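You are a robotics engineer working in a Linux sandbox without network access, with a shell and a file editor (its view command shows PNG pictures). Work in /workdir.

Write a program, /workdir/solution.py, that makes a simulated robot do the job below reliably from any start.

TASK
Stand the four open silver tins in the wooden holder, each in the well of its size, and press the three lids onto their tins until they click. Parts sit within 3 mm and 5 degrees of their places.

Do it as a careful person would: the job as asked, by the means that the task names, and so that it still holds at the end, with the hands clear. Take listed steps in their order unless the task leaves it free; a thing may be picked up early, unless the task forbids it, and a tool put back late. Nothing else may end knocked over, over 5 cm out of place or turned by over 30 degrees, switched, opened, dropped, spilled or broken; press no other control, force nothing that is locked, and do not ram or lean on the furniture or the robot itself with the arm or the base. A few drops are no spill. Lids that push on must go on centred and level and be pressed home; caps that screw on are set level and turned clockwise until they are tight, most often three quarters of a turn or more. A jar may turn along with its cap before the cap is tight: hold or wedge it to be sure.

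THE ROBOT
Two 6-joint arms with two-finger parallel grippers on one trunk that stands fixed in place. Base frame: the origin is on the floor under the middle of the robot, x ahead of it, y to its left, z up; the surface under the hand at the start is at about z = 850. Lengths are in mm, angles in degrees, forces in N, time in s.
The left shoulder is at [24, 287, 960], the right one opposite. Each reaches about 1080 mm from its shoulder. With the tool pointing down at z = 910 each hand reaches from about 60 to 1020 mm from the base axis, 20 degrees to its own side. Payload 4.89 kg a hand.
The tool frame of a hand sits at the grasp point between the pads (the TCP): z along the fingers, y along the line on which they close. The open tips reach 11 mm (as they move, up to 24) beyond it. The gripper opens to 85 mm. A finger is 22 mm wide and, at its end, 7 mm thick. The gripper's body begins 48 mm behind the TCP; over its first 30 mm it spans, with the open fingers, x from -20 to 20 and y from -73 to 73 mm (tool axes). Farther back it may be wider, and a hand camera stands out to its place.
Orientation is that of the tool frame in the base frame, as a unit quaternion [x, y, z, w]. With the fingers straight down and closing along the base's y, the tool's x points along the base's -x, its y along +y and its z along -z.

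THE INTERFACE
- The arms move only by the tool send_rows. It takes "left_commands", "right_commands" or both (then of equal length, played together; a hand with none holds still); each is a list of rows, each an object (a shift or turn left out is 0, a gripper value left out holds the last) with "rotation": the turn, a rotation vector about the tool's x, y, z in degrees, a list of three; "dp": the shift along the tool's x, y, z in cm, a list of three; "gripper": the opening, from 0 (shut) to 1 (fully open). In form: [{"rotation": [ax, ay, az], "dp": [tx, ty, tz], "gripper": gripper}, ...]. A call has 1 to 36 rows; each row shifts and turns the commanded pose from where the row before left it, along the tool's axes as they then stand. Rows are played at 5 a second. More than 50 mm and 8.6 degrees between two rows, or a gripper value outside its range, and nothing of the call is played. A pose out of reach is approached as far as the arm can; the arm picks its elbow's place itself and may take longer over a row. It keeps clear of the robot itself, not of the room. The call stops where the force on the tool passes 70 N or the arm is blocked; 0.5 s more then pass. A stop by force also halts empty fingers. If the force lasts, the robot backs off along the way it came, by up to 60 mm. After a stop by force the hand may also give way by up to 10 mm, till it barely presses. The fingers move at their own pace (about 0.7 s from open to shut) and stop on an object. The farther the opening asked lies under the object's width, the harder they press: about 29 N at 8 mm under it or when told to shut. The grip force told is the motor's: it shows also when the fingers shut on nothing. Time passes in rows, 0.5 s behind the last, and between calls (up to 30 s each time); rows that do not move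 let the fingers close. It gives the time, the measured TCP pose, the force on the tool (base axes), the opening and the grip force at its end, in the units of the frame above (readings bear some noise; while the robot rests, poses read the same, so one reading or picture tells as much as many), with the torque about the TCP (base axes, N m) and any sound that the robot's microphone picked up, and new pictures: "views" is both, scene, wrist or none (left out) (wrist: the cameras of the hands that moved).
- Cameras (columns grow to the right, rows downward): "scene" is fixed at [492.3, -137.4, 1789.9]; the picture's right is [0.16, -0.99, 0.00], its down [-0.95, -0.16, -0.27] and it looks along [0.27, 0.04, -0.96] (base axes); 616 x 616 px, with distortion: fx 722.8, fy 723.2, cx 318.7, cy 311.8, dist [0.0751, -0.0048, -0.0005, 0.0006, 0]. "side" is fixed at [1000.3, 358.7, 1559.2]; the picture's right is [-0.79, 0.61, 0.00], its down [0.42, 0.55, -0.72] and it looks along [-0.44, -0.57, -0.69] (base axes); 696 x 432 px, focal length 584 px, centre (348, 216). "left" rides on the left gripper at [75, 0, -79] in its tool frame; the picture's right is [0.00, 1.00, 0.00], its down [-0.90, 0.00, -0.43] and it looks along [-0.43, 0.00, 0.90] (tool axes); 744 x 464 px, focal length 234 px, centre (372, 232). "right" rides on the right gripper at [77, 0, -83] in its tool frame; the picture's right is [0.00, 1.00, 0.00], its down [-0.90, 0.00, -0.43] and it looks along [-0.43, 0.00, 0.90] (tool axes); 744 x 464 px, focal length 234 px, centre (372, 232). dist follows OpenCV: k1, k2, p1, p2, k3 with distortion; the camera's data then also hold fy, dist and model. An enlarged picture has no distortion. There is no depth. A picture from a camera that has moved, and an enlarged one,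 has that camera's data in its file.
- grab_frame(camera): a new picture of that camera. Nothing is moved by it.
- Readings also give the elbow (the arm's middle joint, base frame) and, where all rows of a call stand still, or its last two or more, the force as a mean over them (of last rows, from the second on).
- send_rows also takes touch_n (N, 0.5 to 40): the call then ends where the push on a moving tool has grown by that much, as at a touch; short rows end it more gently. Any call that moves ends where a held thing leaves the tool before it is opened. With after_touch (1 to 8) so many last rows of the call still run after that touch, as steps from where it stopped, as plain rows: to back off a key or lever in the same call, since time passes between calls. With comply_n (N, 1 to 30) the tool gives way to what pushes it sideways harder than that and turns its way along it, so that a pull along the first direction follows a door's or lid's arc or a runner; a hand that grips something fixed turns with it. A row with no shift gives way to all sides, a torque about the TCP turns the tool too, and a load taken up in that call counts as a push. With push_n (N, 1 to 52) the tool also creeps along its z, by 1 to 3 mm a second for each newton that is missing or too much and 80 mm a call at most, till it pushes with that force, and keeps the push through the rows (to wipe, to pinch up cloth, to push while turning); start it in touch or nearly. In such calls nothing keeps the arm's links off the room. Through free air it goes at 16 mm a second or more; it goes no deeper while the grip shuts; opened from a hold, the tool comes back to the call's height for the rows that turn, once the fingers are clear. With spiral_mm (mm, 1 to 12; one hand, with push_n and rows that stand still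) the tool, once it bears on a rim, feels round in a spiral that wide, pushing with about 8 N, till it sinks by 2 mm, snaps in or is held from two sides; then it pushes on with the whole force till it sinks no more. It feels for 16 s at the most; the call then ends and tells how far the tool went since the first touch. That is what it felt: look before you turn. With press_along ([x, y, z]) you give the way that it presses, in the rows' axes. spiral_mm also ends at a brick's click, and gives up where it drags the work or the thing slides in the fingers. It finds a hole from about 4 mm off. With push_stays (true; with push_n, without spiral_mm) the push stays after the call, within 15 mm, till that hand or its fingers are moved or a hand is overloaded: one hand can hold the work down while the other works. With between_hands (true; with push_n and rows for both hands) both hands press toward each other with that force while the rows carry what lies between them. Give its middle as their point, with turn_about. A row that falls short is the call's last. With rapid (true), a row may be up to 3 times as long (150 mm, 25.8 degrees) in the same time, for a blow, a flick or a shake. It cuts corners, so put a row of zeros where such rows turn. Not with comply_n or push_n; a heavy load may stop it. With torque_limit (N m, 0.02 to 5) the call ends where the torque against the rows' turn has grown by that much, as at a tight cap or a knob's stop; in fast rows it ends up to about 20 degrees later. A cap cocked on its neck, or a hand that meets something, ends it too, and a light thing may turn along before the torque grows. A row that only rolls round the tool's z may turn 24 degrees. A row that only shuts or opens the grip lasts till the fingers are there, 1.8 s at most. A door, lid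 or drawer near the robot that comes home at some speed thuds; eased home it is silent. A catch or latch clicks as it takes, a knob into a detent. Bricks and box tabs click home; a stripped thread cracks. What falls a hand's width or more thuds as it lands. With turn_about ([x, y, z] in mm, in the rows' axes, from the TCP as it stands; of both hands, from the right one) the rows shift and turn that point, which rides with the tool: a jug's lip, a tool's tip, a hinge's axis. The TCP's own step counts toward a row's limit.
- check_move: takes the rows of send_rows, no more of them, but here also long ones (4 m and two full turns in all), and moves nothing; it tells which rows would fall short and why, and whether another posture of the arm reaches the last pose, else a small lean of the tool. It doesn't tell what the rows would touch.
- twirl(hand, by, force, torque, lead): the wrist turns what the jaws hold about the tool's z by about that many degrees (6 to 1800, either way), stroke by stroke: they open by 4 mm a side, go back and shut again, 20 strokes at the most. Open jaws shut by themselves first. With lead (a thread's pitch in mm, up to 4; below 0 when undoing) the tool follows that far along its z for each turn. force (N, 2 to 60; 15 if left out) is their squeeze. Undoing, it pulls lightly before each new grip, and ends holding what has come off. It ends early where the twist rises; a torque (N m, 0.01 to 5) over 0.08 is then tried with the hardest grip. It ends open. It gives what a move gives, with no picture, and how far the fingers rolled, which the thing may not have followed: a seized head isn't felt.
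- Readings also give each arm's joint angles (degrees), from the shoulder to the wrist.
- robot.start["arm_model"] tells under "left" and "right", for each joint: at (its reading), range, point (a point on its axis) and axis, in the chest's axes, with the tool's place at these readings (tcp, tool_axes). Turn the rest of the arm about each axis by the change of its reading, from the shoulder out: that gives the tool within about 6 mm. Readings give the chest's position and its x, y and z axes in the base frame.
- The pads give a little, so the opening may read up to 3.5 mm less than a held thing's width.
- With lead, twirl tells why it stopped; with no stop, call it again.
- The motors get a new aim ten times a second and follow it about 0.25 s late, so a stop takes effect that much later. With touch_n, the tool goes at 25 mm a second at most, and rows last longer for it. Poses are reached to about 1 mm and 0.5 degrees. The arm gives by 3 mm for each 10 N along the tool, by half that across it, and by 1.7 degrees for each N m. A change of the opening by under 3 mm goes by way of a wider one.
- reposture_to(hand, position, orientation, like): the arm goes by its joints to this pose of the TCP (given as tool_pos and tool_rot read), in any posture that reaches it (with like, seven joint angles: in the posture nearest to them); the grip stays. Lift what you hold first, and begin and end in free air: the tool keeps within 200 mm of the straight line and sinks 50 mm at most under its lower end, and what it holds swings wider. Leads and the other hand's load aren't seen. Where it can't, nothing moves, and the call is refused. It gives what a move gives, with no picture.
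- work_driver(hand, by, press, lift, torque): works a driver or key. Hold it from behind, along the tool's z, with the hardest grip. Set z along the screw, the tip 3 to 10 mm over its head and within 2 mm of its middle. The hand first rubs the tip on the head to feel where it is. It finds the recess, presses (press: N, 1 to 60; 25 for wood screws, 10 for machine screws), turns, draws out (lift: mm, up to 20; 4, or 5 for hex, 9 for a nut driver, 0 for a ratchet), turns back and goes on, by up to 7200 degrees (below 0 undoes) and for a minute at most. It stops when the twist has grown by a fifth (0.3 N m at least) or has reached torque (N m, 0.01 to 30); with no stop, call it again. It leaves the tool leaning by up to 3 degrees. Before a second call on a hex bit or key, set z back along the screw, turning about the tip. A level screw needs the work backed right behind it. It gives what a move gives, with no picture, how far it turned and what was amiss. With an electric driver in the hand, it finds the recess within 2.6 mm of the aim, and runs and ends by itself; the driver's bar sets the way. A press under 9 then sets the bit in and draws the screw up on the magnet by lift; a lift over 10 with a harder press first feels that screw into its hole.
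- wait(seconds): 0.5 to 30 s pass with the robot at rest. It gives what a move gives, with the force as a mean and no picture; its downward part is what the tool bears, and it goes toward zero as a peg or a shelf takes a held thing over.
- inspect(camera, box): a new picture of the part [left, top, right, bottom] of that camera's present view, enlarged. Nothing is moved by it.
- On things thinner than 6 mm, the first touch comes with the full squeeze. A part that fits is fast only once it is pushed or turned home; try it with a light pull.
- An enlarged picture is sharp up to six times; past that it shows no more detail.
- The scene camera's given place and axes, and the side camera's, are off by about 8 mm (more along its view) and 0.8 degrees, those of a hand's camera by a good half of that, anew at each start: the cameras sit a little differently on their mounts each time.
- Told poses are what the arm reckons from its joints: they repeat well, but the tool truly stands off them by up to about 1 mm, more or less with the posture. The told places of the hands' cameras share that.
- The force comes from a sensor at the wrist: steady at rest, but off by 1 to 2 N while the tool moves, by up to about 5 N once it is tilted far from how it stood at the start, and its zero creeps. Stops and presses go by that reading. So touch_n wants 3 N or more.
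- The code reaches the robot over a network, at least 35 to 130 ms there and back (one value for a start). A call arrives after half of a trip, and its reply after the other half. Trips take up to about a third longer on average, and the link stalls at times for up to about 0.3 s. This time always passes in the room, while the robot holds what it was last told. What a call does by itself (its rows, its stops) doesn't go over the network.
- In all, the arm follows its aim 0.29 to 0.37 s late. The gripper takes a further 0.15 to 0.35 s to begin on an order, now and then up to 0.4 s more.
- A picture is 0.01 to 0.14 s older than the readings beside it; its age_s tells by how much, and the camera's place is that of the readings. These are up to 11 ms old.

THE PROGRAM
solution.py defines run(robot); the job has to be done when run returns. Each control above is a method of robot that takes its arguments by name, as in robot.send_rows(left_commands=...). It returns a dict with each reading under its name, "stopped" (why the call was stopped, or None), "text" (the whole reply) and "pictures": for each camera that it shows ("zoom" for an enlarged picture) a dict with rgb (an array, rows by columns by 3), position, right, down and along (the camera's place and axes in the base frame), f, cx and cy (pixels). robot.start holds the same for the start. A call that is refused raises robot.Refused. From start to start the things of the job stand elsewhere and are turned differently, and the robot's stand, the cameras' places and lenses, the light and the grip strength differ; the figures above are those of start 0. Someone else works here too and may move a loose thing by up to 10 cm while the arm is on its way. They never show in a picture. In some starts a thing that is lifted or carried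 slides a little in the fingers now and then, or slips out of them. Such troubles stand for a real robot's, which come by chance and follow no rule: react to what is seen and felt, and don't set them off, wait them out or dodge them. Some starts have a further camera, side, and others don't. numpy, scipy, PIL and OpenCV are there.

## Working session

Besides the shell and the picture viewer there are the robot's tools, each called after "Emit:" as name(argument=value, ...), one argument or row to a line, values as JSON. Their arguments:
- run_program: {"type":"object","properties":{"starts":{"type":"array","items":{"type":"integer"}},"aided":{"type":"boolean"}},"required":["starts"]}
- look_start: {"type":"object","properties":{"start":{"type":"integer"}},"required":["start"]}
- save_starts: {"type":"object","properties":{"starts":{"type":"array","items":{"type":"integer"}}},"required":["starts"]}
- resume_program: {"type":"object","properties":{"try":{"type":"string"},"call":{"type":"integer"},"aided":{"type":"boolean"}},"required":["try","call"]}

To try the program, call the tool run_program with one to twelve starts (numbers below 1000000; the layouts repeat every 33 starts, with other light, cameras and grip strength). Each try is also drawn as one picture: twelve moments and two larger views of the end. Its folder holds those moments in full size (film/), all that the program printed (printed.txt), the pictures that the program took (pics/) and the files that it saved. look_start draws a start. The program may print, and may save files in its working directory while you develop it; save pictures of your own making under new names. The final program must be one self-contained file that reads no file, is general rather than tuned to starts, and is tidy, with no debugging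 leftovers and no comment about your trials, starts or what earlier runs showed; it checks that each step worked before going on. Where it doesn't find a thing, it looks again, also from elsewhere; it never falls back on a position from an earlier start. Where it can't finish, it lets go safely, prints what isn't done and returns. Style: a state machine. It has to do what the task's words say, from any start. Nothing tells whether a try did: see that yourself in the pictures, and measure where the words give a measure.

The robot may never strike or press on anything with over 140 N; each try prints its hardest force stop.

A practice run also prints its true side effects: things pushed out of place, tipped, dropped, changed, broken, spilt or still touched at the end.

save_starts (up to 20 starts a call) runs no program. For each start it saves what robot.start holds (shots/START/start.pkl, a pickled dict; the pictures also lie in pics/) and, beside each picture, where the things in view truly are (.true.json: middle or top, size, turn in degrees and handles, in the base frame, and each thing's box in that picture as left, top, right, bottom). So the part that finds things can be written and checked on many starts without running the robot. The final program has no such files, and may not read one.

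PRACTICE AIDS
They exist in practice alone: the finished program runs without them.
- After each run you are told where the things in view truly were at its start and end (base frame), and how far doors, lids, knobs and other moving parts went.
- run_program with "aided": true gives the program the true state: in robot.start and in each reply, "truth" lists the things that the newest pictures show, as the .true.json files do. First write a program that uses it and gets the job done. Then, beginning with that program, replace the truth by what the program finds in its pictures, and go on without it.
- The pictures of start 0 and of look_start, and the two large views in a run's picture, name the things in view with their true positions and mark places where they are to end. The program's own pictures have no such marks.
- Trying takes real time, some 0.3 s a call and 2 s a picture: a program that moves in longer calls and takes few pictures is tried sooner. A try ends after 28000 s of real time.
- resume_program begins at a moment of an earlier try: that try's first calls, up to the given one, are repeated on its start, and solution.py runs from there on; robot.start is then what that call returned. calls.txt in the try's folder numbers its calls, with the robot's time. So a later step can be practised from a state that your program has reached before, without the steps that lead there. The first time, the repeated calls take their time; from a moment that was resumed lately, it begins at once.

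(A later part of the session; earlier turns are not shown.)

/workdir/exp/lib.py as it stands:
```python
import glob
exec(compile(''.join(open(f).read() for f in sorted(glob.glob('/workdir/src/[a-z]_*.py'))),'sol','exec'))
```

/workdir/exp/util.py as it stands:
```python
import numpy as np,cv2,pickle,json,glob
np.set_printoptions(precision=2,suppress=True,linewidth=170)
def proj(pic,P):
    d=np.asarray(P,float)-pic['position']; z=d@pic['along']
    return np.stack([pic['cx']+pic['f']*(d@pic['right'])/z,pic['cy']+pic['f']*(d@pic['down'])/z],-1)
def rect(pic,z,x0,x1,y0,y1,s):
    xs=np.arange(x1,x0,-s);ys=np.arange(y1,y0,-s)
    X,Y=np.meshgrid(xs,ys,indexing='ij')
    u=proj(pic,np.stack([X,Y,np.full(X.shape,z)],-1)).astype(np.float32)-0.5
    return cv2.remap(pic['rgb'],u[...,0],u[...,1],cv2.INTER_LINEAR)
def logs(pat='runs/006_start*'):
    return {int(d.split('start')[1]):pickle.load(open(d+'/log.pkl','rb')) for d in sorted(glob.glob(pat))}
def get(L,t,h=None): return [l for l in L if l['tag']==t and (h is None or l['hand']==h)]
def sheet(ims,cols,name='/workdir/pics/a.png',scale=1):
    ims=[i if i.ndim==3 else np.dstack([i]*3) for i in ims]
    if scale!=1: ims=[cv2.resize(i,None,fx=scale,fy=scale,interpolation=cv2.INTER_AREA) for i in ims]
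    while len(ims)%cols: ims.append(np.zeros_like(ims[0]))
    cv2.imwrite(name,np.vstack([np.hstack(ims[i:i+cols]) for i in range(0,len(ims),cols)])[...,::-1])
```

```bash
cd /workdir && cat src/c_arm.py src/d_plan.py
```

```text
# ---------------------------------------------------------------------------------------------
# The arms
# ---------------------------------------------------------------------------------------------

FULL_OPENING = 85.0
PAD_HALF = 11.0
ARM_SPAN, WRIST_OFFSET, WRIST_LINK, HAND_LENGTH = 806.0, 127.0, 100.0, 242.0
CAMERA_AT = np.array([76.7, 0.0, -83.0])
CAMERA_AXES = np.array([[0.0, 1.0, 0.0], [-0.9031, 0.0, -0.4295], [-0.4295, 0.0, 0.9031]]).T

# Edges of one fully open finger in the tool frame: two ends, and the direction off the finger.
FINGER_EDGES = np.array([[[9.3, 44.0, 10.1], [9.3, 48.5, 10.1], [0, 0, 1]],
                         [[-11.6, 43.2, 5.0], [-11.6, 43.2, -22.0], [0, -1, 0]],
                         [[6.0, 43.2, 11.75], [-6.0, 43.2, 11.75], [0, -1, 0]],
                         [[11.0, 49.56, 6.5], [11.0, 49.56, 2.0], [0, 1, 0]]])


class Setback(Exception):
    """A step didn't go as planned."""


@dataclass(frozen=True)
class Pose:
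    """A hand's pose. At yaw 0 the camera is on the robot's side; a positive lean points the fingers away from it."""
    position: np.ndarray
    yaw: float = 0.0
    lean: float = 0.0

    @cached_property
    def rotation(self):
        return turn(UP, self.yaw) @ turn([0, 1, 0], -self.lean) @ np.diag([-1.0, 1.0, -1.0])

    def place(self, points):
        return self.position + points @ self.rotation.T

    def shifted(self, shift):
        return replace(self, position=self.position + shift)

    def raised(self, height):
        return self.shifted(UP * height)

    def toward(self, other, share):
        return Pose(self.position + (other.position - self.position) * share,
                    self.yaw + (other.yaw - self.yaw) * share, self.lean + (other.lean - self.lean) * share)

    def bringing(self, point, target):
        """The pose, turned like this one, that has a point of the tool frame at the target."""
        return replace(self, position=target - self.rotation @ point)


def tip_depth(opening):
    """How far the fingertips reach beyond the TCP."""
    return float(np.interp(opening, [0, 15, 28, 36, 45, 57, 70, 85], [24.1, 24.6, 24.1, 23.2, 22, 19.8, 16.4, 11]))


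def finger_blocks(opening, tip):
    """Pads, their backings and the linkages, as blocks of points in the tool frame."""
    for side in (1, -1):
        inner = side * opening / 2
        yield lattice(np.linspace(-PAD_HALF, PAD_HALF, 5), inner + side * np.array([0, 3.5, 7]), [tip, tip - 35])
        yield lattice([-9, 0, 9], inner + side * np.array([7, 14]), [tip - 8, tip - 20, tip - 35])
        yield lattice([-20, 0, 20], inner + side * np.array([5, 18, 31]), [tip - 35, -48])


def hand_points(opening, tip):
    """Points on the outside of the whole hand, in the tool frame."""
    body = lattice([-20, 0, 20], np.linspace(-60, 60, 9), [-48, -65])
    wrist = lattice([-42, 0, 42], np.linspace(-45, 45, 7), [-80, -110, -140])
    camera = CAMERA_AT + lattice([-24, -8, 8, 24], [-24, 0, 24], [4, -26]) @ CAMERA_AXES.T
    return np.vstack([*finger_blocks(opening, tip), body, wrist, camera])


def fingertip_pixels(grey):
    """The ends of the two dark fingers that reach up into the picture from its sides."""
    dark = cv2.morphologyEx((grey < 0.62 * np.median(grey[:150])).astype(np.uint8), cv2.MORPH_OPEN, np.ones((9, 9)))
    labels, (height, width), tips = cv2.connectedComponents(dark)[1], grey.shape, []
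    for columns in (np.arange(width // 3), width - 1 - np.arange(width // 3)):
        at_border = np.bincount(labels[height // 3:height * 3 // 4, columns[:width // 8]].ravel(), minlength=2)
        finger = labels[:, columns] == 1 + at_border[1:].argmax()
        wide = np.flatnonzero(finger.sum(1) > 20)
        if not len(wide):
            raise Setback("the fingers don't show in the picture")
        tips.append([columns[finger[wide[0]:wide[0] + 3].any(0)].mean(), wide[0]])
    return np.array(tips)


def calibrate_camera(picture):
    """The camera's true place and axes in the tool frame, from a picture of the open fingers."""
    view = View(picture, CAMERA_AT, CAMERA_AXES)
    grey = np.exp(view.light) - 8.0
    edges = np.concatenate([FINGER_EDGES * [1, -1, 1], FINGER_EDGES])
    tips = fingertip_pixels(grey)

    def mount(change):
        view.origin = CAMERA_AT + change[:3]
        view.axes = CAMERA_AXES @ Rotation.from_rotvec(np.radians(change[3:])).as_matrix()

    def tip_misses(shift):
        mount(np.append(shift, np.zeros(3)))
        return (view.pixels(edges[[0, 4], :2].mean(1)) - tips).ravel()

    def edge_misses(change, traces):
        mount(change)
        misses = [change[3:] / 0.45]
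        for (first, last), trace in zip(view.pixels(edges[:, :2]), traces):
            misses.append((trace - first) @ unit((last - first)[::-1] * [1, -1]) / 0.6)
        return np.concatenate(misses)

    change = np.append(least_squares(tip_misses, np.zeros(3)).x, np.zeros(3))
    for span in (2.5, 1.2):
        mount(change)
        traces = []
        for first, last, outward in edges:
            found, _, good = view.edges(-grey, np.linspace(first, last, 16), np.tile(outward, (16, 1)), span, 10.0)
            traces.append(view.pixels(found[good]))
        fit = least_squares(edge_misses, change, args=(traces,), loss="soft_l1")
        change = fit.x
    if len(fit.fun) < 70 or np.median(np.abs(fit.fun)) > 1.5 or np.linalg.norm(change[:3]) > 35:
        raise Setback("the fingers' edges don't fit")
    mount(change)
    return view.origin, view.axes, float(np.median(view.tint[:150]))


class Arm:
    """One arm with its hand and camera. Moves are reckoned from the measured pose."""

    def __init__(self, robot, name):
        self.robot, self.name = robot, name
        self.side = 1 if name == "left" else -1
        self.base = np.add(robot.start["chest position"], robot.start["arm_model"][name]["point"][0])
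        self.lens = robot.start["pictures"][name]
        self.camera_at, self.camera_axes, self.table_tint = CAMERA_AT, CAMERA_AXES, None
        self.held = None            # the part in the fingers, in the tool frame
        self.clicked = False
        self.read(robot.start)

    def read(self, reply):
        self.position = np.array(reply[f"{self.name}_tool_pos"], float)
        self.rotation = Rotation.from_quat(reply[f"{self.name}_tool_rot"]).as_matrix()
        self.width = float(reply[f"{self.name}_width"])
        self.clicked |= "snap" in str(reply.get("heard"))

    @property
    def pose(self):
        yaw, fingers = wrap(bearing(self.rotation[:, 1]) - 90), self.rotation[:, 2]
        return Pose(self.position, yaw, math.degrees(math.atan2(fingers @ heading(yaw), -fingers[2])))

    @property
    def load(self):
        return self.held.moved(self.rotation, self.position)

    def above(self, pose):
        return self.position[2] - pose.position[2]

    def azimuth(self, point):
        """The direction in which the arm stretches when its wrist is over a point."""
        span = max(flat_distance(point, self.base), WRIST_OFFSET)
        return bearing(point - self.base) + self.side * math.degrees(math.asin(WRIST_OFFSET / span))

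    def reaches(self, pose):
        wrist = pose.place(-UP * HAND_LENGTH)
        azimuth = self.azimuth(wrist)
        joint = wrist - WRIST_LINK * unit(np.cross(pose.rotation[:, 2], heading(azimuth + 90))) - self.base
        return 250 < math.hypot(joint @ heading(azimuth), joint[2]) < ARM_SPAN and abs(pose.yaw - azimuth) < 150

    def send(self, rows, **settings):
        """Play rows; returns whether they were stopped early."""
        reply = self.robot.send_rows(**{f"{self.name}_commands": rows}, **settings)
        self.read(reply)
        if self.held and self.width < 2 * self.held.kind.radius - 5:
            self.held = None
            raise Setback("it slipped out of the fingers")
        return bool(reply["stopped"])

    def rows_to(self, target, step):
        start, position, rotation, rows = self.pose, self.position, self.rotation, []
        swing = math.hypot(target.yaw - start.yaw, target.lean - start.lean)
        count = min(34, math.ceil(max(np.linalg.norm(target.position - position) / step, swing / 7.5, 1)))
        for k in range(count):
            pose = start.toward(target, (k + 1) / count)
            rows.append({"dp": (rotation.T @ (pose.position - position) / 10).tolist(),
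                         "rotation": np.degrees(Rotation.from_matrix(rotation.T @ pose.rotation).as_rotvec()).tolist()})
            position, rotation = pose.position, pose.rotation
        return rows

    def move(self, target, step=45.0, opening=None):
        rows = self.rows_to(target, step) + [{"dp": [0, 0, 0]}] * 2
        if opening is not None:
            rows[0]["gripper"] = min(1.0, opening / FULL_OPENING)
        self.send(rows)
        askew = math.degrees(Rotation.from_matrix(self.rotation.T @ target.rotation).magnitude())
        if np.linalg.norm(self.position - target.position) > 12 or askew > 6:
            raise Setback(f"the {self.name} arm didn't get where it was sent")

    def lift(self, height, step=15.0):
        """Go straight up, as far as the arm can."""
        self.send(self.rows_to(self.pose.raised(height), step) + [{"dp": [0, 0, 0]}] * 2)

    def feel(self, target, step, force=4.0):
        """Move slowly, and stop at a touch; returns whether there was one."""
        return self.send(self.rows_to(target, step) + [{"dp": [0, 0, 0]}], touch_n=force)

    def work_in(self):
        """Feel round for the opening below, and push the held part down into it."""
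        self.send([{"dp": [0, 0, 0]}] * 3, push_n=8, spiral_mm=4, press_along=(self.rotation.T @ -UP).tolist())

    def grip(self, opening):
        self.held = None
        self.send([{"gripper": min(1.0, opening / FULL_OPENING)}] * 2)

    def take(self, part, grasp):
        """From above the grasp, feel down to it and shut the fingers on the part."""
        self.move(grasp.raised(2 * part.half_height + 8), step=15)
        self.feel(grasp, step=3)
        if self.above(grasp) > 2.0:
            raise Setback("the fingers met something on the way down")
        self.grip(0)
        if abs(self.width + 0.8 - 2 * part.kind.radius) > 2.0:
            raise Setback(f"the fingers hold something {self.width:.0f} mm wide")
        self.held = part.moved(self.rotation.T, -self.rotation.T @ self.position)
        self.held.centre[1] = 0.0

    def picture(self, point, half_width):
        """An enlarged picture around a point of the tool frame; the half width is in pixels."""
        size = np.array(self.lens["rgb"].shape[1::-1])
        local = (point - self.camera_at) @ self.camera_axes
        half = np.clip(half_width, size[0] / 12, size[0] / 2) * size / size[0]
        middle = np.clip(size / 2 + self.lens["f"] * local[:2] / local[2], half, size - half)
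        box = np.round([*(middle - half), *(middle + half)]).astype(int).tolist()
        return self.robot.inspect(camera=self.name, box=box)["pictures"]["zoom"]

    def calibrate(self):
        self.camera_at, self.camera_axes, self.table_tint = calibrate_camera(self.picture(-8 * UP, 150))

    def look(self, target, extent):
        """A view that shows this far to each side of the target, with the fingers blanked."""
        point = self.rotation.T @ (target - self.position)
        picture = self.picture(point, self.lens["f"] * extent / np.linalg.norm(point - self.camera_at))
        view = View(picture, self.position + self.rotation @ self.camera_at, self.rotation @ self.camera_axes,
                    self.table_tint)
        for block in finger_blocks(self.width, tip_depth(self.width) + 0.5):
            view.hide(self.position + (block * [1.1, 1.0, 1.0]) @ self.rotation.T)
        return view

    def rim_patterns(self, shifts, tilts):
        """Picture the held part. For each tilt and shift that it may have undergone in the fingers,
        give the pattern of edges across where its rim would then be."""
        held, patterns = self.held, []
        view = self.look(self.load.top, held.kind.radius + 25)
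        layer = 4 * view.tint if held.kind.is_lid else view.light
        radii = held.kind.radius + np.linspace(-4.5, 0.5, 15)
        band = held.top - held.centre + circle(held.axis, 60)[:, None] * radii[None, :, None]
        for tilt in tilts:
            points = held.centre + np.array(shifts)[:, None, None] + band @ turn([0, 1, 0], tilt).T
            slopes = np.diff(view.sample(layer, self.position + points @ self.rotation.T), axis=-1)
            patterns.append(np.tanh(np.nan_to_num(slopes) / 0.15).reshape(len(shifts), -1))
        return unit(np.array(patterns) + 1e-9)


# ---------------------------------------------------------------------------------------------
# What is known of the table, and planning on it
# ---------------------------------------------------------------------------------------------

UNKNOWN_MISFIT = 12.0       # a sighting that fits worse than this isn't taken for a part
TRAVEL_Z = BOWL_Z + 8.0     # nothing travels lower than this
HOVER = 45.0
FREE_TABLE = np.array([560.0, 0.0, TABLE_Z])
YAWS = np.arange(-110.0, 111.0, 10.0)


@dataclass
class Sighting:
    """Something silver, and the parts that it could be. It has none if it isn't a level disc."""
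    place: np.ndarray
    options: list = field(default_factory=list)
    views: list = field(default_factory=list)
    tipped_misfits: dict = field(default_factory=dict)

    def misfit_tipped(self, kind):
        if kind not in self.tipped_misfits:
            self.tipped_misfits[kind] = fit_tipped(self.views, kind, self.place).misfit if self.views else math.inf
        return self.tipped_misfits[kind]

    def as_kind(self, kind):
        return min((part for part in self.options if part.kind == kind), key=lambda part: part.misfit, default=None)


class Obstacles:
    """A height map, widened by several margins."""
    WEIGHTS = {2: 30.0, 4: 6.0, 8: 2.0, 14: 0.5}

    def __init__(self, heights):
        self.heights = heights.astype(np.float32)
        self.widened = {margin: cv2.dilate(self.heights, disc_kernel(int(2 * margin / WORK_AREA.step) + 1))
                        for margin in self.WEIGHTS}

    def crowding(self, points):
        """A cost for coming near to things; infinite for running deep into one."""
        cells = WORK_AREA.cells(points)
        if (self.heights[cells] - points[:, 2]).max() > 11:
            return math.inf
        return sum(weight * math.sqrt(np.clip(self.widened[margin][cells] + 1 - points[:, 2], 0, 4).sum() / 8)
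                   for margin, weight in self.WEIGHTS.items())

    def shortfall(self, points):
        """How much higher the points have to be to travel safely."""
        return float((np.maximum(self.widened[14][WORK_AREA.cells(points)] + 10, TRAVEL_Z) - points[:, 2]).max())

    def free_spot(self):
        room = cv2.distanceTransform((self.heights <= TABLE_Z).astype(np.uint8), cv2.DIST_L2, 5) * WORK_AREA.step
        points = WORK_AREA.points(TABLE_Z)
        worth = np.minimum(room, 100) - 0.3 * np.linalg.norm(points - FREE_TABLE, axis=-1)
        worth[points[..., 0] < FREE_TABLE[0] - 50] = -np.inf
        return points[np.unravel_index(worth.argmax(), worth.shape)]


class Scene:
    def __init__(self):
        self.holder, self.bowls, self.sightings = None, [], []
        self.ground = np.full(WORK_AREA.shape, np.nan)

    def update(self, views):
        """Replace what was known of the area that a pair of views shows."""
        def in_sight(place):
            return all(view.sees(place + circle(UP, 8) * 32).all() for view in views)

        self.holder = find_holder(views) or self.holder
        discs, others = silver_things(*views)
        fresh = [Sighting(disc.centre, list(level_parts(views, disc, self.holder)), views) for disc in discs]
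        fresh += [Sighting(place, [], views) for place in others]
        kept = [old for old in self.sightings if not in_sight(old.place)]
        self.sightings = kept + [new for new in fresh if all(flat_distance(new.place, old.place) > 15 for old in kept)]
        bowls = find_bowls(views)
        self.bowls = bowls + [old for old in self.bowls if all(flat_distance(old, new) > 110 for new in bowls)]
        heights = ground_heights(views, [self.body(sighting) for sighting in self.sightings])
        self.ground = np.where(np.isnan(heights), self.ground, heights)

    @staticmethod
    def body(sighting):
        guess = Part(TINS["small"], sighting.place)
        return min(sighting.options, key=lambda part: part.misfit, default=guess)

    def note(self, part):
        self.forget(part.centre)
        self.sightings.append(Sighting(part.centre, [replace(part, misfit=0.0)]))

    def forget(self, place):
        self.sightings = [old for old in self.sightings if flat_distance(old.place, place) > 20]

    def parts(self):
        """The likeliest way to share out the sightings among the tins and lids."""
        table = [[sighting.as_kind(kind) for sighting in self.sightings] for kind in KINDS]
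        costs = np.array([[min(part.misfit if part else math.inf, UNKNOWN_MISFIT) for part in row] for row in table])
        return {KINDS[k]: table[k][s] for k, s in zip(*linear_sum_assignment(costs)) if costs[k, s] < UNKNOWN_MISFIT}

    def leads(self, kind):
        """The places where a part may be: where it was recognised, then where it may lie tipped."""
        parts = self.parts()
        if kind in parts:
            yield parts[kind].centre
        unexplained = [sighting for sighting in self.sightings
                       if all(flat_distance(sighting.place, part.centre) > 12 for part in parts.values())]
        for sighting in sorted(unexplained, key=lambda sighting: sighting.misfit_tipped(kind)):
            if sighting.misfit_tipped(kind) < TIPPED_MISFIT:
                yield sighting.place

    def obstacles(self, without=None):
        """Everything that is known to stand about, but for the thing at one place. What hasn't been seen is tall."""
        gap, nearest = distance_transform_edt(np.isnan(self.ground), return_indices=True)
        heights = np.where(gap * WORK_AREA.step < 45, self.ground[tuple(nearest)], BOWL_Z)
        bodies = [bowl + circle(UP, 24) * (BOWL_RADIUS + 3) for bowl in self.bowls]
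        bodies += [self.holder.corners()] if self.holder else []
        bodies += [self.body(sighting).outline() for sighting in self.sightings
                   if without is None or flat_distance(sighting.place, without) > 15]
        for body in bodies:
            heights = np.where(WORK_AREA.mask(body), np.maximum(heights, body[:, 2].max()), heights)
        return Obstacles(np.nan_to_num(heights, nan=BOWL_Z))


class Route(Enum):
    TO_GOAL = auto()
    TO_TABLE = auto()       # turned on the way, or brought where it is easier to take
    TO_OTHER_HAND = auto()  # turned over in the air


@dataclass
class Plan:
    """How to take a part, where to bring it, and how to let go of it."""
    arm: Arm
    grasp: Pose
    release: Pose
    opening: float
    route: Route
    cost: float


def choose_hold(kind, tilt, stands):
    """Where the part's middle is to lie in the tool frame, and how long the pads' contact with it is then.

    The tilt is that of its axis against the fingers. Each stand is a lean of the hand with the height of the
    part's middle above the ground there, which the pads' corners have to clear."""
    middles = lattice(np.arange(-8, 8.5), [0], np.arange(-10, 12, 0.5))
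    for lean, height in stands:
        up = Pose(UP, 0, lean).rotation.T @ UP
        middles = middles[height - middles @ up - PAD_HALF * abs(up[0]) >= 2.0]
    if not len(middles):
        return None, 0.0
    axis = np.array([math.sin(math.radians(tilt)), 0, -math.cos(math.radians(tilt))])
    line = middles[:, None] + np.linspace(-0.5, 0.5, 31)[:, None] * kind.height * axis
    contact = np.clip(np.minimum(PAD_HALF - np.abs(line[..., 0]), -line[..., 2]) / 4, 0, 1).mean(1) * kind.height
    best = (np.minimum(contact, 14) - 0.1 * np.abs(middles[:, 0]) + 0.05 * middles[:, 2]).argmax()
    return middles[best] + UP * tip_depth(2 * kind.radius), float(contact[best])


def best_pose(arm, hold, centre, yaws, lean, hand, obstacles):
    """The yaw with the most room at which the arm can have its hold at this centre, with its cost."""
    choices = [(math.inf, None)]
    for yaw in yaws:
        pose = Pose(centre, yaw, lean).bringing(hold, centre)
        if arm.reaches(pose) and arm.reaches(pose.raised(HOVER)):
            choices.append((obstacles.crowding(pose.place(hand)) + 0.015 * abs(yaw - arm.azimuth(centre)), pose))
    return min(choices, key=lambda choice: choice[0])


def ways_to_move(part, is_on_free_table):
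    """The ways to move a part: the route, its tilt in the hand's plane before and after, the hand's leans
    and yaws when taking it, and a cost."""
    if part.is_level:
        tilt, slight = (0.0 if part.axis[2] > 0 else 180.0), np.arange(0, 25, 2)
        route, leans = (Route.TO_OTHER_HAND, [-50]) if tilt else (Route.TO_GOAL, slight)
        yield route, tilt, tilt, leans, YAWS, 0.0
        if not is_on_free_table:
            yield Route.TO_TABLE, tilt, tilt, slight, YAWS, 35.0
        return
    for tilt, yaw in (part.tilt, wrap(bearing(part.axis) + 180)), (-part.tilt, bearing(part.axis)):
        for end, cost in (max(0.0, part.tilt - 90), 0.0), (90.0, 40.0), (180.0, 30.0):
            swing = tilt - math.copysign(end, tilt)
            leans = np.arange(max(-50, swing - 50), min(42, swing + 42) + 1, 6)
            if abs(yaw) <= 125 and not 15 < end < 90:
                yield Route.TO_TABLE, tilt, tilt - swing, leans, [yaw], cost


def plan_move(arms, part, goal, obstacles):
    """The best plan that brings a part to its goal or, failing that, into a better state for that."""
    kind, spot, plans = part.kind, obstacles.free_spot(), []
    opening = 2 * kind.radius + (10 if part.is_level else 16)
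    hand = hand_points(opening, tip_depth(2 * kind.radius))
    in_well = abs(part.centre[2] - part.half_height - WELL_FLOOR_Z) < 1
    above_ground = part.centre[2] - HOLDER_Z if in_well else part.half_height
    for route, tilt, end_tilt, leans, yaws, cost in ways_to_move(part, flat_distance(part.centre, spot) < 70):
        resting, swing = Part(kind, spot, turn([0, 1, 0], end_tilt) @ UP).half_height, tilt - end_tilt
        end, above_end = (goal, goal[2] - HOLDER_Z) if route is Route.TO_GOAL else (spot + UP * resting, resting)
        for lean in leans:
            hold, contact = choose_hold(kind, tilt - lean, [(lean, above_ground), (lean - swing, above_end)])
            leaning = (lean ** 2 + (lean - swing) ** 2) / (60 if part.is_level and lean > 0 else 600)
            for arm in arms if contact > 2.0 else []:
                grasp_cost, grasp = best_pose(arm, hold, part.centre, yaws, lean, hand, obstacles)
                release_cost, release = best_pose(arm, hold, end, YAWS, lean - swing, hand, obstacles)
                total = cost + grasp_cost + release_cost + leaning + max(0, 5 - contact)
                if total < math.inf:
                    plans.append(Plan(arm, grasp, release, opening, route, total))
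    return min(plans, key=lambda plan: plan.cost, default=None)


def poses_along(corners):
    return [a.toward(b, share) for a, b in zip(corners, corners[1:]) for share in np.linspace(0.01, 0.99, 40)]


def way_to(arm, target):
    """The corners of a way to a pose, bent toward the shoulder as far as the arm's reach requires."""
    start, middle = arm.pose, arm.pose.toward(target, 0.5)
    inward = -heading(arm.azimuth(middle.position))
    ways = [[start, target]] + [[start, middle.shifted(inward * bend), target] for bend in (100, 200, 300)]
    return min(ways, key=lambda way: np.mean([not arm.reaches(pose) for pose in poses_along(way)]))


def vantage(arm, target, distance, swing=0.0, sideways=0.0):
    """The most upright pose that points the fingers at a target from this far off, or None."""
    yaw = float(np.clip(arm.azimuth(target), -35, 35)) + swing
    poses = (Pose(target, yaw, lean).bringing(np.array([0, sideways, distance]), target) for lean in range(0, 40, 2))
    return next(filter(arm.reaches, poses), None)
```

```bash
cd /workdir && cat src/e_job.py src/dev.py; cat exp/dl.py exp/sh.sh exp/bench.py
```

```text
# ---------------------------------------------------------------------------------------------
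# The job
# ---------------------------------------------------------------------------------------------

SURVEY_PLACES = [(790, -190), (790, 130), (560, 0)]
SEARCH_PLACES = SURVEY_PLACES + [(640, -330), (640, 330), (900, -280), (900, 0), (900, 280)]
MOST_TRIES = 10             # for each part
MOST_SETBACKS = 40          # in all
STUCK = 4.5                 # a part that stays this far above its place hasn't found the opening


class State(Enum):
    CALIBRATE = auto()
    SURVEY = auto()
    CHOOSE = auto()
    LOCATE = auto()
    STUDY = auto()
    SEARCH = auto()
    PICK = auto()
    TURN_OVER = auto()
    SET_DOWN = auto()
    SEAT = auto()
    CAP = auto()
    PRESS = auto()
    VERIFY = auto()
    INSPECT = auto()
    RECOVER = auto()
    FINISH = auto()
    DONE = auto()


class Job:
    """The state machine: each state is the method of its name, and returns the next state."""

    def __init__(self, robot):
        self.robot = robot
        self.arms = [Arm(robot, "right"), Arm(robot, "left")]
        self.arm = self.arms[0]             # the one at work; the other is parked
        self.scene = Scene()
        self.done, self.tries = set(), Counter()
        self.kind = self.part = self.plan = None
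        self.last_seen = dict.fromkeys(KINDS, FREE_TABLE)
        self.visited, self.unsearched = [], []      # places, in this try to find the part
        self.rim_pattern = None             # of the held part, as it looked when it was taken

    def run(self):
        state, setbacks = State.CALIBRATE, 0
        while state is not State.DONE:
            try:
                state = getattr(self, state.name.lower())()
            except (Setback, self.robot.Refused) as setback:
                print(f"{state.name.lower()} ({self.kind or 'setting up'}): {setback}")
                setbacks += 1
                state = {MOST_SETBACKS: State.FINISH, MOST_SETBACKS + 1: State.DONE}.get(setbacks, State.RECOVER)
        undone = ", ".join(str(kind) for kind in KINDS if kind not in self.done)
        print(f"Not in place: {undone}." if undone else "All four tins stand in their wells, and the lids are on.")

    # States ----------------------------------------------------------------------------------

    def calibrate(self):
        for arm in self.arms:
            for y in (250, 130, 370, 190):
                arm.move(Pose(np.array([440.0, arm.side * y, TABLE_Z + 120])), opening=FULL_OPENING)
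                with suppress(Setback):
                    arm.calibrate()
                    break
            arm.move(self.parking(arm))
        if any(arm.table_tint is None for arm in self.arms):
            print("A hand camera can't be calibrated.")
            return State.FINISH
        return State.SURVEY

    def survey(self):
        """Look over the table, and on till the holder has been seen."""
        earlier = self.scene.holder
        for count, place in enumerate(SEARCH_PLACES):
            if count < len(SURVEY_PLACES) or self.scene.holder is earlier:
                self.scan(np.array([*place, BOARD_Z]), 240)
        if self.scene.holder is earlier:
            print("The holder can't be found.")
            return State.FINISH
        return State.CHOOSE

    def choose(self):
        """All tins come before the lids; a part that gave trouble waits till the others had their turn."""
        waiting = [kind for kind in KINDS if kind not in self.done and self.tries[kind] < MOST_TRIES
                   and (not kind.is_lid or TINS[kind.size] in self.done)]
        if not waiting:
            return State.INSPECT
        self.kind = min(waiting, key=lambda kind: (kind.is_lid, self.tries[kind] // 3))
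        self.visited, self.unsearched = [], [self.last_seen[self.kind][:2], *SEARCH_PLACES]
        self.tries[self.kind] += 1
        return State.LOCATE

    def locate(self):
        """Take a fresh, near look at the next place where the part may be."""
        place = next((lead for lead in self.scene.leads(self.kind)
                      if all(flat_distance(lead, old) > 20 for old in self.visited)), None)
        if place is None:
            return State.SEARCH
        self.visited.append(place)
        self.scan(place, 140)
        self.part = self.scene.parts().get(self.kind)
        if self.part and flat_distance(self.part.centre, place) < 40:
            return State.VERIFY if self.is_home(self.part) else State.PICK
        near = [lead for lead in self.scene.leads(self.kind) if flat_distance(lead, place) < 25]
        self.visited += near[:1]
        return State.STUDY if near else State.LOCATE

    def study(self):
        """Look from several sides at the place just visited, where a part seems to lie tipped."""
        place, views = self.visited[-1], []
        for pose in filter(None, (vantage(self.arm, place, 85, swing) for swing in (-65, 0, 65))):
            self.travel(pose, opening=FULL_OPENING)
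            views.append(self.arm.look(place, 75))
        missing = set(KINDS) - self.done - set(self.scene.parts()) - {self.kind}
        self.part = study_part(views, self.kind, missing, place)
        if self.part:
            self.scene.note(self.part)
        return State.PICK if self.part and self.part.kind == self.kind else State.LOCATE

    def search(self):
        if not self.unsearched:
            self.tries[self.kind] += MOST_TRIES // 2
            raise Setback("it can't be found")
        self.scan(np.array([*self.unsearched.pop(0), BOARD_Z]), 220)
        return State.LOCATE

    def pick(self):
        part, kind = self.part, self.kind
        self.last_seen[kind] = part.centre
        self.plan = plan = plan_move(self.arms, part, self.goal(), self.scene.obstacles(without=part.centre))
        if not plan:
            raise Setback("no hand can get at it")
        arm, grasp = self.use(plan.arm), plan.grasp
        self.travel(grasp.raised(HOVER), opening=plan.opening)
        if part.is_level:
            seen = self.find_again(part, arm.look(part.centre + UP * part.half_height, kind.radius + 35))
            if seen.opens_upward != part.opens_upward:
                self.part = seen
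                self.tries[kind] += 1
                return State.PICK if self.tries[kind] < MOST_TRIES else State.CHOOSE
            grasp, part = grasp.shifted(seen.centre - part.centre), seen
        arm.take(part, grasp)
        self.scene.forget(part.centre)
        if plan.route is not Route.TO_GOAL:
            return State.SET_DOWN if plan.route is Route.TO_TABLE else State.TURN_OVER
        self.rim_pattern = arm.rim_patterns([np.zeros(3)], [0.0])[0, 0]
        return State.CAP if kind.is_lid else State.SEAT

    def turn_over(self):
        """Swing the held part upright in the air, where the other hand takes it from above."""
        giver, taker = sorted(self.arms, key=lambda arm: arm is not self.arm)
        meeting = FREE_TABLE + [0, 150 * taker.side, 350]       # nearer to the giver, its wrist can't bend so far
        aside = Pose(meeting + [60, 300 * giver.side, -20], 38.0 * taker.side)
        grasp = Pose(meeting, -52.0 * taker.side).bringing(UP * (tip_depth(giver.width) - 3), meeting)
        self.travel(aside)
        try:
            giver.move(replace(aside, lean=self.plan.grasp.lean + 180).bringing(giver.held.centre, meeting), step=30)
            taker.lift(HOVER - taker.above(grasp), step=45)
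            taker.move(grasp.raised(HOVER), opening=giver.width + 16)
            part = pinpoint(giver.load, taker.look(meeting, self.kind.radius + 35)) or giver.load
            taker.take(part, grasp.shifted(part.centre - meeting))
            giver.grip(giver.width + 12)
            self.arm, self.plan.release = taker, replace(grasp, yaw=0.0)
        finally:
            if not taker.held:
                taker.grip(taker.width + 12)
            taker.lift(HOVER)
            giver.move(aside, step=30)
            idle = taker if self.arm is giver else giver
            idle.move(self.parking(idle))
        return State.SET_DOWN

    def set_down(self):
        """Put the held part on the free table, turned as planned, to take it anew from there."""
        arm, release = self.arm, self.plan.release
        load = arm.held.moved(release.rotation, release.position)
        release = release.bringing(arm.held.centre, self.scene.obstacles().free_spot() + UP * load.half_height)
        self.travel(release.raised(HOVER))
        arm.move(release.raised(10), step=15)
        if not arm.feel(release.raised(-14), step=1.5):
            raise Setback("the table isn't felt")
        self.let_go()
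        return State.SURVEY if self.plan.route is Route.TO_GOAL else State.CHOOSE

    def seat(self):
        arm, kind = self.arm, self.kind
        self.travel(self.plan.release.raised(HOVER))
        self.check_grip()
        view = arm.look(self.scene.holder.centre, 190)
        view.hide(arm.load.outline(2.0))
        holder = fit_holder([view], self.scene.holder, (6.0, 2.5))
        if not holder:
            raise Setback("the holder isn't where it was")
        self.scene.holder = holder
        if self.insert(self.goal(), 8) > STUCK:
            raise Setback("it doesn't go into its well")
        self.let_go()
        return State.VERIFY

    def cap(self):
        arm, tin = self.arm, TINS[self.kind.size]
        self.travel(self.plan.release.raised(HOVER))
        self.check_grip()
        view = arm.look(self.goal(), tin.radius + 35)
        view.hide(arm.load.outline(1.0))
        below = self.find_again(Part(tin, self.goal(tin)), view)
        if self.insert(below.centre + self.goal() - self.goal(tin), 14) > STUCK and not arm.clicked:
            raise Setback("it doesn't go onto its tin")
        self.let_go()
        return State.VERIFY

    def press(self):
        """Press the middle of a lid that is on its tin with the shut fingertips."""
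        arm = self.arm
        pose = vantage(arm, self.part.top, tip_depth(0) + HOVER)
        pose = pose.bringing(np.array([PAD_HALF if pose.lean else 0.0, 0.0, tip_depth(0)]), self.part.top)
        self.travel(pose.raised(HOVER), opening=0)
        arm.move(pose.raised(8), step=15)
        arm.feel(pose.raised(-24), step=1, force=30)
        proud = arm.above(pose)
        arm.lift(HOVER)
        if abs(proud) > (3.0 if arm.clicked else 1.5):
            raise Setback("it isn't pressed home")
        self.done.add(self.kind)
        return State.CHOOSE

    def verify(self):
        """See that the part stands level at its goal."""
        goal = Part(self.kind, self.goal())
        self.travel(vantage(self.arm, goal.top, 70), opening=FULL_OPENING)
        self.part = self.find_again(goal, self.arm.look(goal.top, self.kind.radius + 35))
        self.scene.note(self.part)
        if not self.is_home(self.part):
            raise Setback("it isn't at its place")
        if self.kind.is_lid:
            return State.PRESS
        self.done.add(self.kind)
        return State.CHOOSE

    def inspect(self):
        """A last look at the holder; whatever is no longer in its place is taken up again."""
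        self.scan(self.scene.holder.centre, 130)
        parts = self.scene.parts()
        uppermost = [kind for kind in self.done if kind.is_lid or LIDS.get(kind.size) not in self.done]
        astray = {kind for kind in uppermost if kind not in parts or not self.is_home(parts[kind])}
        self.done -= astray
        return State.CHOOSE if astray else State.FINISH

    def recover(self):
        """Get clear after a setback; put down what is held, or else look where the part has got to."""
        arm = self.arm
        if not self.scene.holder:
            return State.CALIBRATE
        if arm.held:
            arm.lift(20, step=10)
            self.plan.release = replace(self.plan.release, yaw=0.0)
            return State.SET_DOWN
        self.rise(opening=max(arm.width + 8, 20))
        self.scan(np.array([*arm.pose.place(UP * 20)[:2], BOARD_Z]), 200)
        return State.CHOOSE

    def finish(self):
        if self.arm.held:
            self.arm.feel(self.arm.pose.raised(TABLE_Z - self.arm.load.centre[2]), step=3)
            self.let_go()
        self.rise()
        self.arm.move(self.parking(self.arm))
        return State.DONE

    # Helpers ---------------------------------------------------------------------------------

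    def goal(self, kind=None):
        """Where a part's middle is to end."""
        kind = kind or self.kind
        top = WELL_FLOOR_Z + TINS[kind.size].height + (LID_RISE if kind.is_lid else 0.0)
        return np.array([*self.scene.holder.well(kind.size)[:2], top - kind.height / 2])

    def is_home(self, part):
        miss = part.centre - self.goal(part.kind)
        return part.tilt < 5 and np.linalg.norm(miss[:2]) < 4.5 and abs(miss[2]) < 3

    @staticmethod
    def parking(arm):
        return Pose(np.array([420.0, arm.side * 430.0, TABLE_Z + 250]))

    def nearest_arm(self, place):
        return min(self.arms, key=lambda arm: flat_distance(arm.base, place) - (60 if arm is self.arm else 0))

    def use(self, arm):
        if arm is not self.arm:
            self.travel(self.parking(self.arm))
            self.arm = arm
        return arm

    def travel(self, target, opening=None):
        """Go to a pose, high enough over everything on the way."""
        if not target:
            raise Setback("the place is out of reach")
        arm, way, obstacles = self.arm, way_to(self.arm, target), self.scene.obstacles()
        width = max(arm.width, opening or 0)
        body = hand_points(width, tip_depth(min(arm.width, FULL_OPENING if opening is None else opening)))
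        body = np.vstack([body, arm.held.outline()]) if arm.held else body
        level = max(pose.position[2] + obstacles.shortfall(pose.place(body)) for pose in poses_along(way))
        step = 30 if arm.held else 45
        if level > arm.position[2] + 1:
            arm.lift(level - arm.position[2], step=20)
        for corner in way[1:]:
            if corner is not target or level > target.position[2] + 3:
                arm.move(corner.raised(max(0.0, level - corner.position[2])), step, opening)
        arm.move(target, step, opening)

    def rise(self, opening=None):
        if self.arm.position[2] < TRAVEL_Z + 15:
            if opening:
                self.arm.grip(opening)
            self.arm.lift(HOVER)

    def let_go(self):
        part = self.arm.load
        self.last_seen[part.kind] = part.centre
        self.scene.note(part)
        self.arm.grip(self.arm.width + 9)
        self.arm.lift(HOVER)

    def scan(self, place, distance):
        """Look at a place from two sides, and bring the scene up to date there."""
        arm, views = self.use(self.nearest_arm(place)), []
        poses = [vantage(arm, place, distance, sideways=sideways) for sideways in (-42, 42)]
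        for pose in poses:
            self.travel(pose, opening=FULL_OPENING)
            views.append(arm.look(place, 0.9 * (distance + 100)))
        self.scene.update(views)
        self.last_seen.update({kind: part.centre for kind, part in self.scene.parts().items()})

    @staticmethod
    def find_again(part, view):
        seen = pinpoint(part, view)
        if not seen:
            raise Setback(f"the {part.kind} isn't where it was expected")
        return seen

    def check_grip(self):
        """See whether the part has slid in the fingers since it was taken, and follow it if so."""
        steps, tilts = np.arange(-8, 8.5, 0.5), np.array([0.0, -6.0, 6.0, -12.0, 12.0])
        shifts = lattice(steps, [0], steps)
        likeness = self.arm.rim_patterns(shifts, tilts) @ self.rim_pattern
        doubts = np.linalg.norm(shifts @ self.arm.rotation.T * [0.035, 0.035, 0.012], axis=1)     # it mostly sinks
        likeness -= doubts + 0.012 * np.abs(tilts)[:, None]
        tilt, shift = np.unravel_index(likeness.argmax(), likeness.shape)
        if tilts[tilt] or likeness.max() < 0.25:
            raise Setback("it has turned in the fingers")
        self.arm.held.centre += shifts[shift]

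    def insert(self, centre, force):
        """Lower the held part till its middle is at this centre; returns by how much it stays above."""
        arm = self.arm
        home, arm.clicked = self.plan.release.bringing(arm.held.centre, centre), False
        arm.move(home.raised(16), step=15)
        arm.move(home.raised(12), step=2)
        arm.feel(home.raised(-4), step=1)
        if arm.above(home) > STUCK:         # a firmer push lets it slide in over the rounded edge
            arm.feel(arm.pose.raised(-12), step=1, force=9)
        if arm.above(home) > STUCK:
            arm.work_in()
        needs_push = arm.above(home) > 0.5 or (self.kind.is_lid and not arm.clicked)
        if needs_push and arm.above(home) < STUCK:
            arm.feel(arm.pose.raised(-10), step=1, force=force)
        return arm.above(home)


def run(robot):
    Job(robot).run()


# ---- development logger
import pickle as _pk, traceback as _tb
np.set_printoptions(precision=1, suppress=True, linewidth=200)
_LOG=[]; _J=[None]; _TR={}
def _wrap_state(name):
    f=getattr(Job,name)
    def g(self):
        _J[0]=self; self._state=name
        print(f'== {name} {self.kind} t={getattr(self.robot,"_t",0)} n={getattr(self.robot,"_n",0)}')
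        return f(self)
    setattr(Job,name,g)
for _s in State:
    if _s is not State.DONE: _wrap_state(_s.name.lower())
_look=Arm.look
def _look2(self,target,extent):
    v=_look(self,target,extent); pic=self._pic
    _LOG.append(dict(state=_J[0]._state,kind=str(_J[0].kind),hand=self.name,jpg=cv2.imencode('.png',pic['rgb'])[1],f=pic['f'],cx=pic['cx'],cy=pic['cy'],origin=v.origin,axes=v.axes,tint=self.table_tint,position=self.position,rotation=self.rotation,width=self.width,target=target,extent=extent,truth=dict(_TR),held=self.held and (self.held.centre,self.held.axis)))
    print('   look',len(_LOG)-1,self.name,self.position)
    return v
Arm.look=_look2
_picture=Arm.picture
def _picture2(self,*a):
    self._pic=_picture(self,*a); return self._pic
Arm.picture=_picture2
_cal=Arm.calibrate
def _cal2(self):
    try: _cal(self); print('   cal',self.name,self.camera_at-CAMERA_AT,np.degrees(Rotation.from_matrix(CAMERA_AXES.T@self.camera_axes).as_rotvec()).round(2).tolist(),round(self.table_tint,2))
    except Setback as e: print('   cal failed',e); raise
    finally:
        pic=self._pic; _LOG.append(dict(state='cal',kind='',hand=self.name,jpg=cv2.imencode('.png',pic['rgb'])[1],f=pic['f'],cx=pic['cx'],cy=pic['cy']))
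Arm.calibrate=_cal2
_fd=fit_disc
_tk=Arm.take
def _tk2(self,part,grasp):
    if part.centre[2]>1000: print('   handover',part.centre,'tilt %.1f'%part.tilt)
    _tk(self,part,grasp)
Arm.take=_tk2
def fit_disc(views,centre,radius,spans,*a,**k):
    d=_fd(views,centre,radius,spans,*a,**k)
    if len(views)==1: print('   disc',d and (d.centre-centre,'r %.2f/%.2f sh %.2f'%(d.radius,radius,d.share),d.centre))
    return d
_fh=fit_holder
def fit_holder(views,holder,spans):
    h=_fh(views,holder,spans); print('   holder',h and (h.centre,round(h.yaw,2))); return h
_pm=plan_move
def plan_move(arms,part,goal,obs):
    p=_pm(arms,part,goal,obs); print('   plan',part.centre,'tilt %.0f brg %.0f'%(part.tilt,bearing(part.axis)),p and (p.arm.name,p.grasp.position,round(float(p.grasp.yaw)),round(float(p.grasp.lean)),p.release.position,round(float(p.release.yaw)),round(float(p.release.lean)),p.route.name,round(float(p.cost),1))); return p
_up=Scene.update
def _up2(self,views):
    _up(self,views); print('   scene',[(str(k),p.centre.round().astype(int).tolist(),round(p.tilt),round(float(p.misfit),1)) for k,p in self.parts().items()],'n',len(self.sightings),'bowls',[b[:2].tolist() for b in self.bowls])
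Scene.update=_up2
_wt=way_to
def way_to(arm,target):
    w=_wt(arm,target)
    if len(w)>2: print('   bent way',[(p.position,round(float(p.yaw)),round(float(p.lean))) for p in w])
    return w
_sp=study_part
def study_part(views,wanted,kinds,place):
    p=_sp(views,wanted,kinds,place); print('   study',place,p and (str(p.kind),p.centre,round(p.tilt),round(bearing(p.axis)),round(float(p.misfit),2))); return p
_rp=Arm.rim_patterns
def _rp2(self,shifts,tilts):
    p=_rp(self,shifts,tilts)
    if len(tilts)>1:
        c=p@_J[0].rim_pattern; print('   grip','zero %.2f'%c[0,len(shifts)//2],[(t,round(float(x.max()),2),shifts[x.argmax()][::2].tolist()) for t,x in zip(tilts.tolist(),c)][:3])
    return p
Arm.rim_patterns=_rp2
_START={'arm_model': {'left': {'point': [[60.0, 420.0, 0.0]]}, 'right': {'point': [[60.0, -420.0, 0.0]]}}, 'chest position': [0.0, 0.0, 960.0]}
class _Robot:
    def __init__(s,r):
        if 'arm_model' not in r.start or 'right' not in r.start.get('pictures',{}) or 'left' not in r.start['pictures']:
            r.start.update(_START); r.start['pictures']={h:dict(rgb=np.zeros((464,744,3)),f=234.) for h in('left','right')}
        s._r=r; s._n=0; s._t=0; s.start=r.start; s.Refused=r.Refused; s._note(r.start)
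    def _note(s,res):
        for t in res.get('truth') or []: _TR[t['name']]=t
        s._t=res.get('clock',s._t)
    def inspect(s,**k):
        s._n+=1; res=s._r.inspect(**k); s._note(res); return res
    def send_rows(s,**k):
        s._n+=1; res=s._r.send_rows(**k); s._note(res); h='left' if 'left_commands' in k else 'right'
        rows=k[h+'_commands']; ex={a:b for a,b in k.items() if not a.endswith('commands') and a!='press_along'}
        short=[(a,v) for a,v in res.items() if 'reach' in a or 'short' in a]
        if short: print('SHORT call',s._n,res[h+'_tool_pos'],str(short)[30:])
        if ex or res['stopped'] or res.get('heard') or 'dp' not in rows[0]:
            print('   call',s._n,h,ex,res[h+'_tool_pos'],'F',res[h+'_ft_force'],'w',res[h+'_width'],res.get('heard') or '',(res['stopped'] or '')[:60],[v for a,v in res.items() if 'went' in a])
        return res
_run=run
def run(robot):
    import io,contextlib,sys
    buf=io.StringIO(); r=_Robot(robot)
    try:
        with contextlib.redirect_stdout(buf): _run(r)
    except Exception: buf.write(_tb.format_exc())
    finally:
        _pk.dump(_LOG,open('log.pkl','wb')); open('dev.txt','w').write(buf.getvalue())
        print('\n'.join(l[:160] for l in buf.getvalue().split('\n') if l and not l.startswith(('==','   ')))[-700:],'t',r._t)
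import sys; sys.path.insert(0,'/workdir/exp')
from lib import *
import pickle,glob
from util import sheet
np.set_printoptions(precision=2,suppress=True,linewidth=200)
import os
STRESS=[float(x) for x in os.environ.get('STRESS','').split()]
def load(run): return pickle.load(open(glob.glob(f'/workdir/runs/{run}/log.pkl')[0],'rb'))
def pic(l): return dict(rgb=cv2.imdecode(l['jpg'],1),f=l['f'],cx=l['cx'],cy=l['cy'])
def view(l):
    v=View(pic(l),l['origin'],l['axes'],l['tint'])
    if STRESS: v.tint=v.tint*np.float32(STRESS[0])+np.float32(STRESS[1])
    for b in finger_blocks(l['width'],tip_depth(l['width'])+.5): v.hide(l['position']+(b*[1.1,1,1])@l['rotation'].T)
    return v
def draw(im,v,P,col=(255,0,0),r=1):
    for u in v.pixels(np.atleast_2d(P)): cv2.circle(im,(int(round(u[0])),int(round(u[1]))),r,col,-1)
    return im
if __name__=='__main__':
    L=load(sys.argv[1]); idx=[int(a) for a in sys.argv[2:]]
    ims=[cv2.putText(pic(L[i])['rgb'],f"{i} {L[i]['state']} {L[i]['kind']}",(5,25),0,.8,(255,255,0),2) for i in idx]
    n=len(ims); sheet(ims,1 if n==1 else 2 if n<=4 else 3 if n<=9 else 4,scale=1 if n<=2 else .8 if n<=4 else .6 if n<=9 else .5)
#!/bin/bash
# compact log
grep -v '^   look\|== choose\|== locate' runs/$1/dev.txt | sed "s/np.float64//g; s/array//g; s/stopped in row/stop/; s/ (right hand)//; s/ (left hand)//; s/the force on the tool change.*\[\]/touch/; s/  */ /g; s/'//g" | awk '{ if ($1=="scene") print substr($0,1,'${2:-0}'); else print substr($0,1,200)}' | grep -v '^$'
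import sys; sys.path.insert(0,'exp')
import warnings; warnings.filterwarnings('ignore')
from dl import *
from multiprocessing import Pool
cv2.setNumThreads(1)
N={'large tin':'large silver tin','medium tin':'silver disc tin','small tin':'small silver tin','tiny tin':'tiny silver tin','large lid':'large silver lid','small lid':'small silver lid','tiny lid':'tiny silver lid'}
K={str(k):k for k in KINDS}
def scans(L):
    i=0
    while i<len(L)-1:
        if L[i]['state'] in('survey','locate','search','recover','inspect') and L[i+1]['state']==L[i]['state']:
            yield i; i+=2
        else: i+=1
def truths(L,i):
    T=L[i+1]['truth']; P={}
    for k,n in N.items():
        if n in T and T[n]['tilt']<4:
            t=T[n]; P[k]=np.array([*t['centre'][:2],t['centre'][2]+K[k].height/2])
    for s in LIDS:
        if s+' lid' in P and s+' tin' in P and flat_distance(P[s+' lid'],P[s+' tin'])<5: del P[s+' tin']
    return P
def one(r):
    L=load(r); out=[]; H=None
    for i in list(scans(L))[:16]:
        V=[view(L[i]),view(L[i+1])]; H=find_holder(V) or H
        D,O=silver_things(*V); P=truths(L,i)
        for k,p in P.items():
            if not all(v.sees(p+circle(UP,8)*(K[k].radius+6)).all() for v in V): continue
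            d=min(D,key=lambda d:flat_distance(d.centre,p),default=None); dist=np.linalg.norm(V[0].origin-p); near=flat_distance(p,L[i]['target'])<20 and L[i]['state']=='locate'
            if d and flat_distance(d.centre,p)<8:
                b=min(level_parts(V,d,H),key=lambda q:q.misfit)
                res='ok' if str(b.kind)==k and b.tilt==0 and b.misfit<12 else 'wrong'
                out.append((r,i,k,res,near,dist,d.radius-K[k].face_radius,d.centre[2]-p[2],d.share,b.misfit,str(b.kind),b.tilt))
            else: out.append((r,i,k,'odd' if any(flat_distance(o,p)<15 for o in O) else 'none',near,dist,0,0,0,0,'',0))
        for d in D:
            if all(flat_distance(d.centre,t['centre'])>10 for n,t in L[i+1]['truth'].items() if 'silver' in n):
                b=min(level_parts(V,d,H),key=lambda q:q.misfit)
                if b.misfit<12: out.append((r,i,str(d.centre.round()),'false',False,0,0,0,d.share,b.misfit,str(b.kind),b.tilt))
        out.append((r,i,'','others',False,len(O)))
    return out
if __name__=='__main__':
    import os
    runs=[os.path.basename(p) for a in (sys.argv[1:] or ['009_*','010_*','007_*']) for p in sorted(glob.glob('runs/'+a))]
    R=sum(Pool().map(one,runs,1),[]); pickle.dump(R,open('/tmp/bench.pkl','wb'))
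    print('others/scan',np.mean([x[5] for x in R if x[3]=='others'])); R=[x for x in R if x[3]!='others']
    print('all',Counter(x[3] for x in R),'near',Counter(x[3] for x in R if x[4]))
    for r in runs:
        c=Counter(x[3] for x in R if x[0]==r); c.pop('ok',0)
        if sum(c.values())>3: print(r,dict(c),'of',sum(x[0]==r for x in R),[(x[1],x[2],x[3]) for x in R if x[0]==r and x[4] and x[3]!='ok'])
    for k in N:
        a=np.array([x[6:10] for x in R if x[2]==k and x[3] in('ok','wrong')],float); print(k,'dr,dz,share,misfit',a.mean(0),a.std(0))
    for x in [x for x in R if x[3] in('wrong','false')][:14]: print(x[:4],np.array(x[5:10],float),x[10:])
```

```bash
cd /workdir && python3 exp/dl.py 019_start15 18 21 22 23 && cp pics/a.png pics/b.png && python3 exp/dl.py 019_start7 61 62 63 112; cat exp/lib.py | head -20
```

```text
import glob
exec(compile(''.join(open(f).read() for f in sorted(glob.glob('/workdir/src/[a-z]_*.py'))),'sol','exec'))
```

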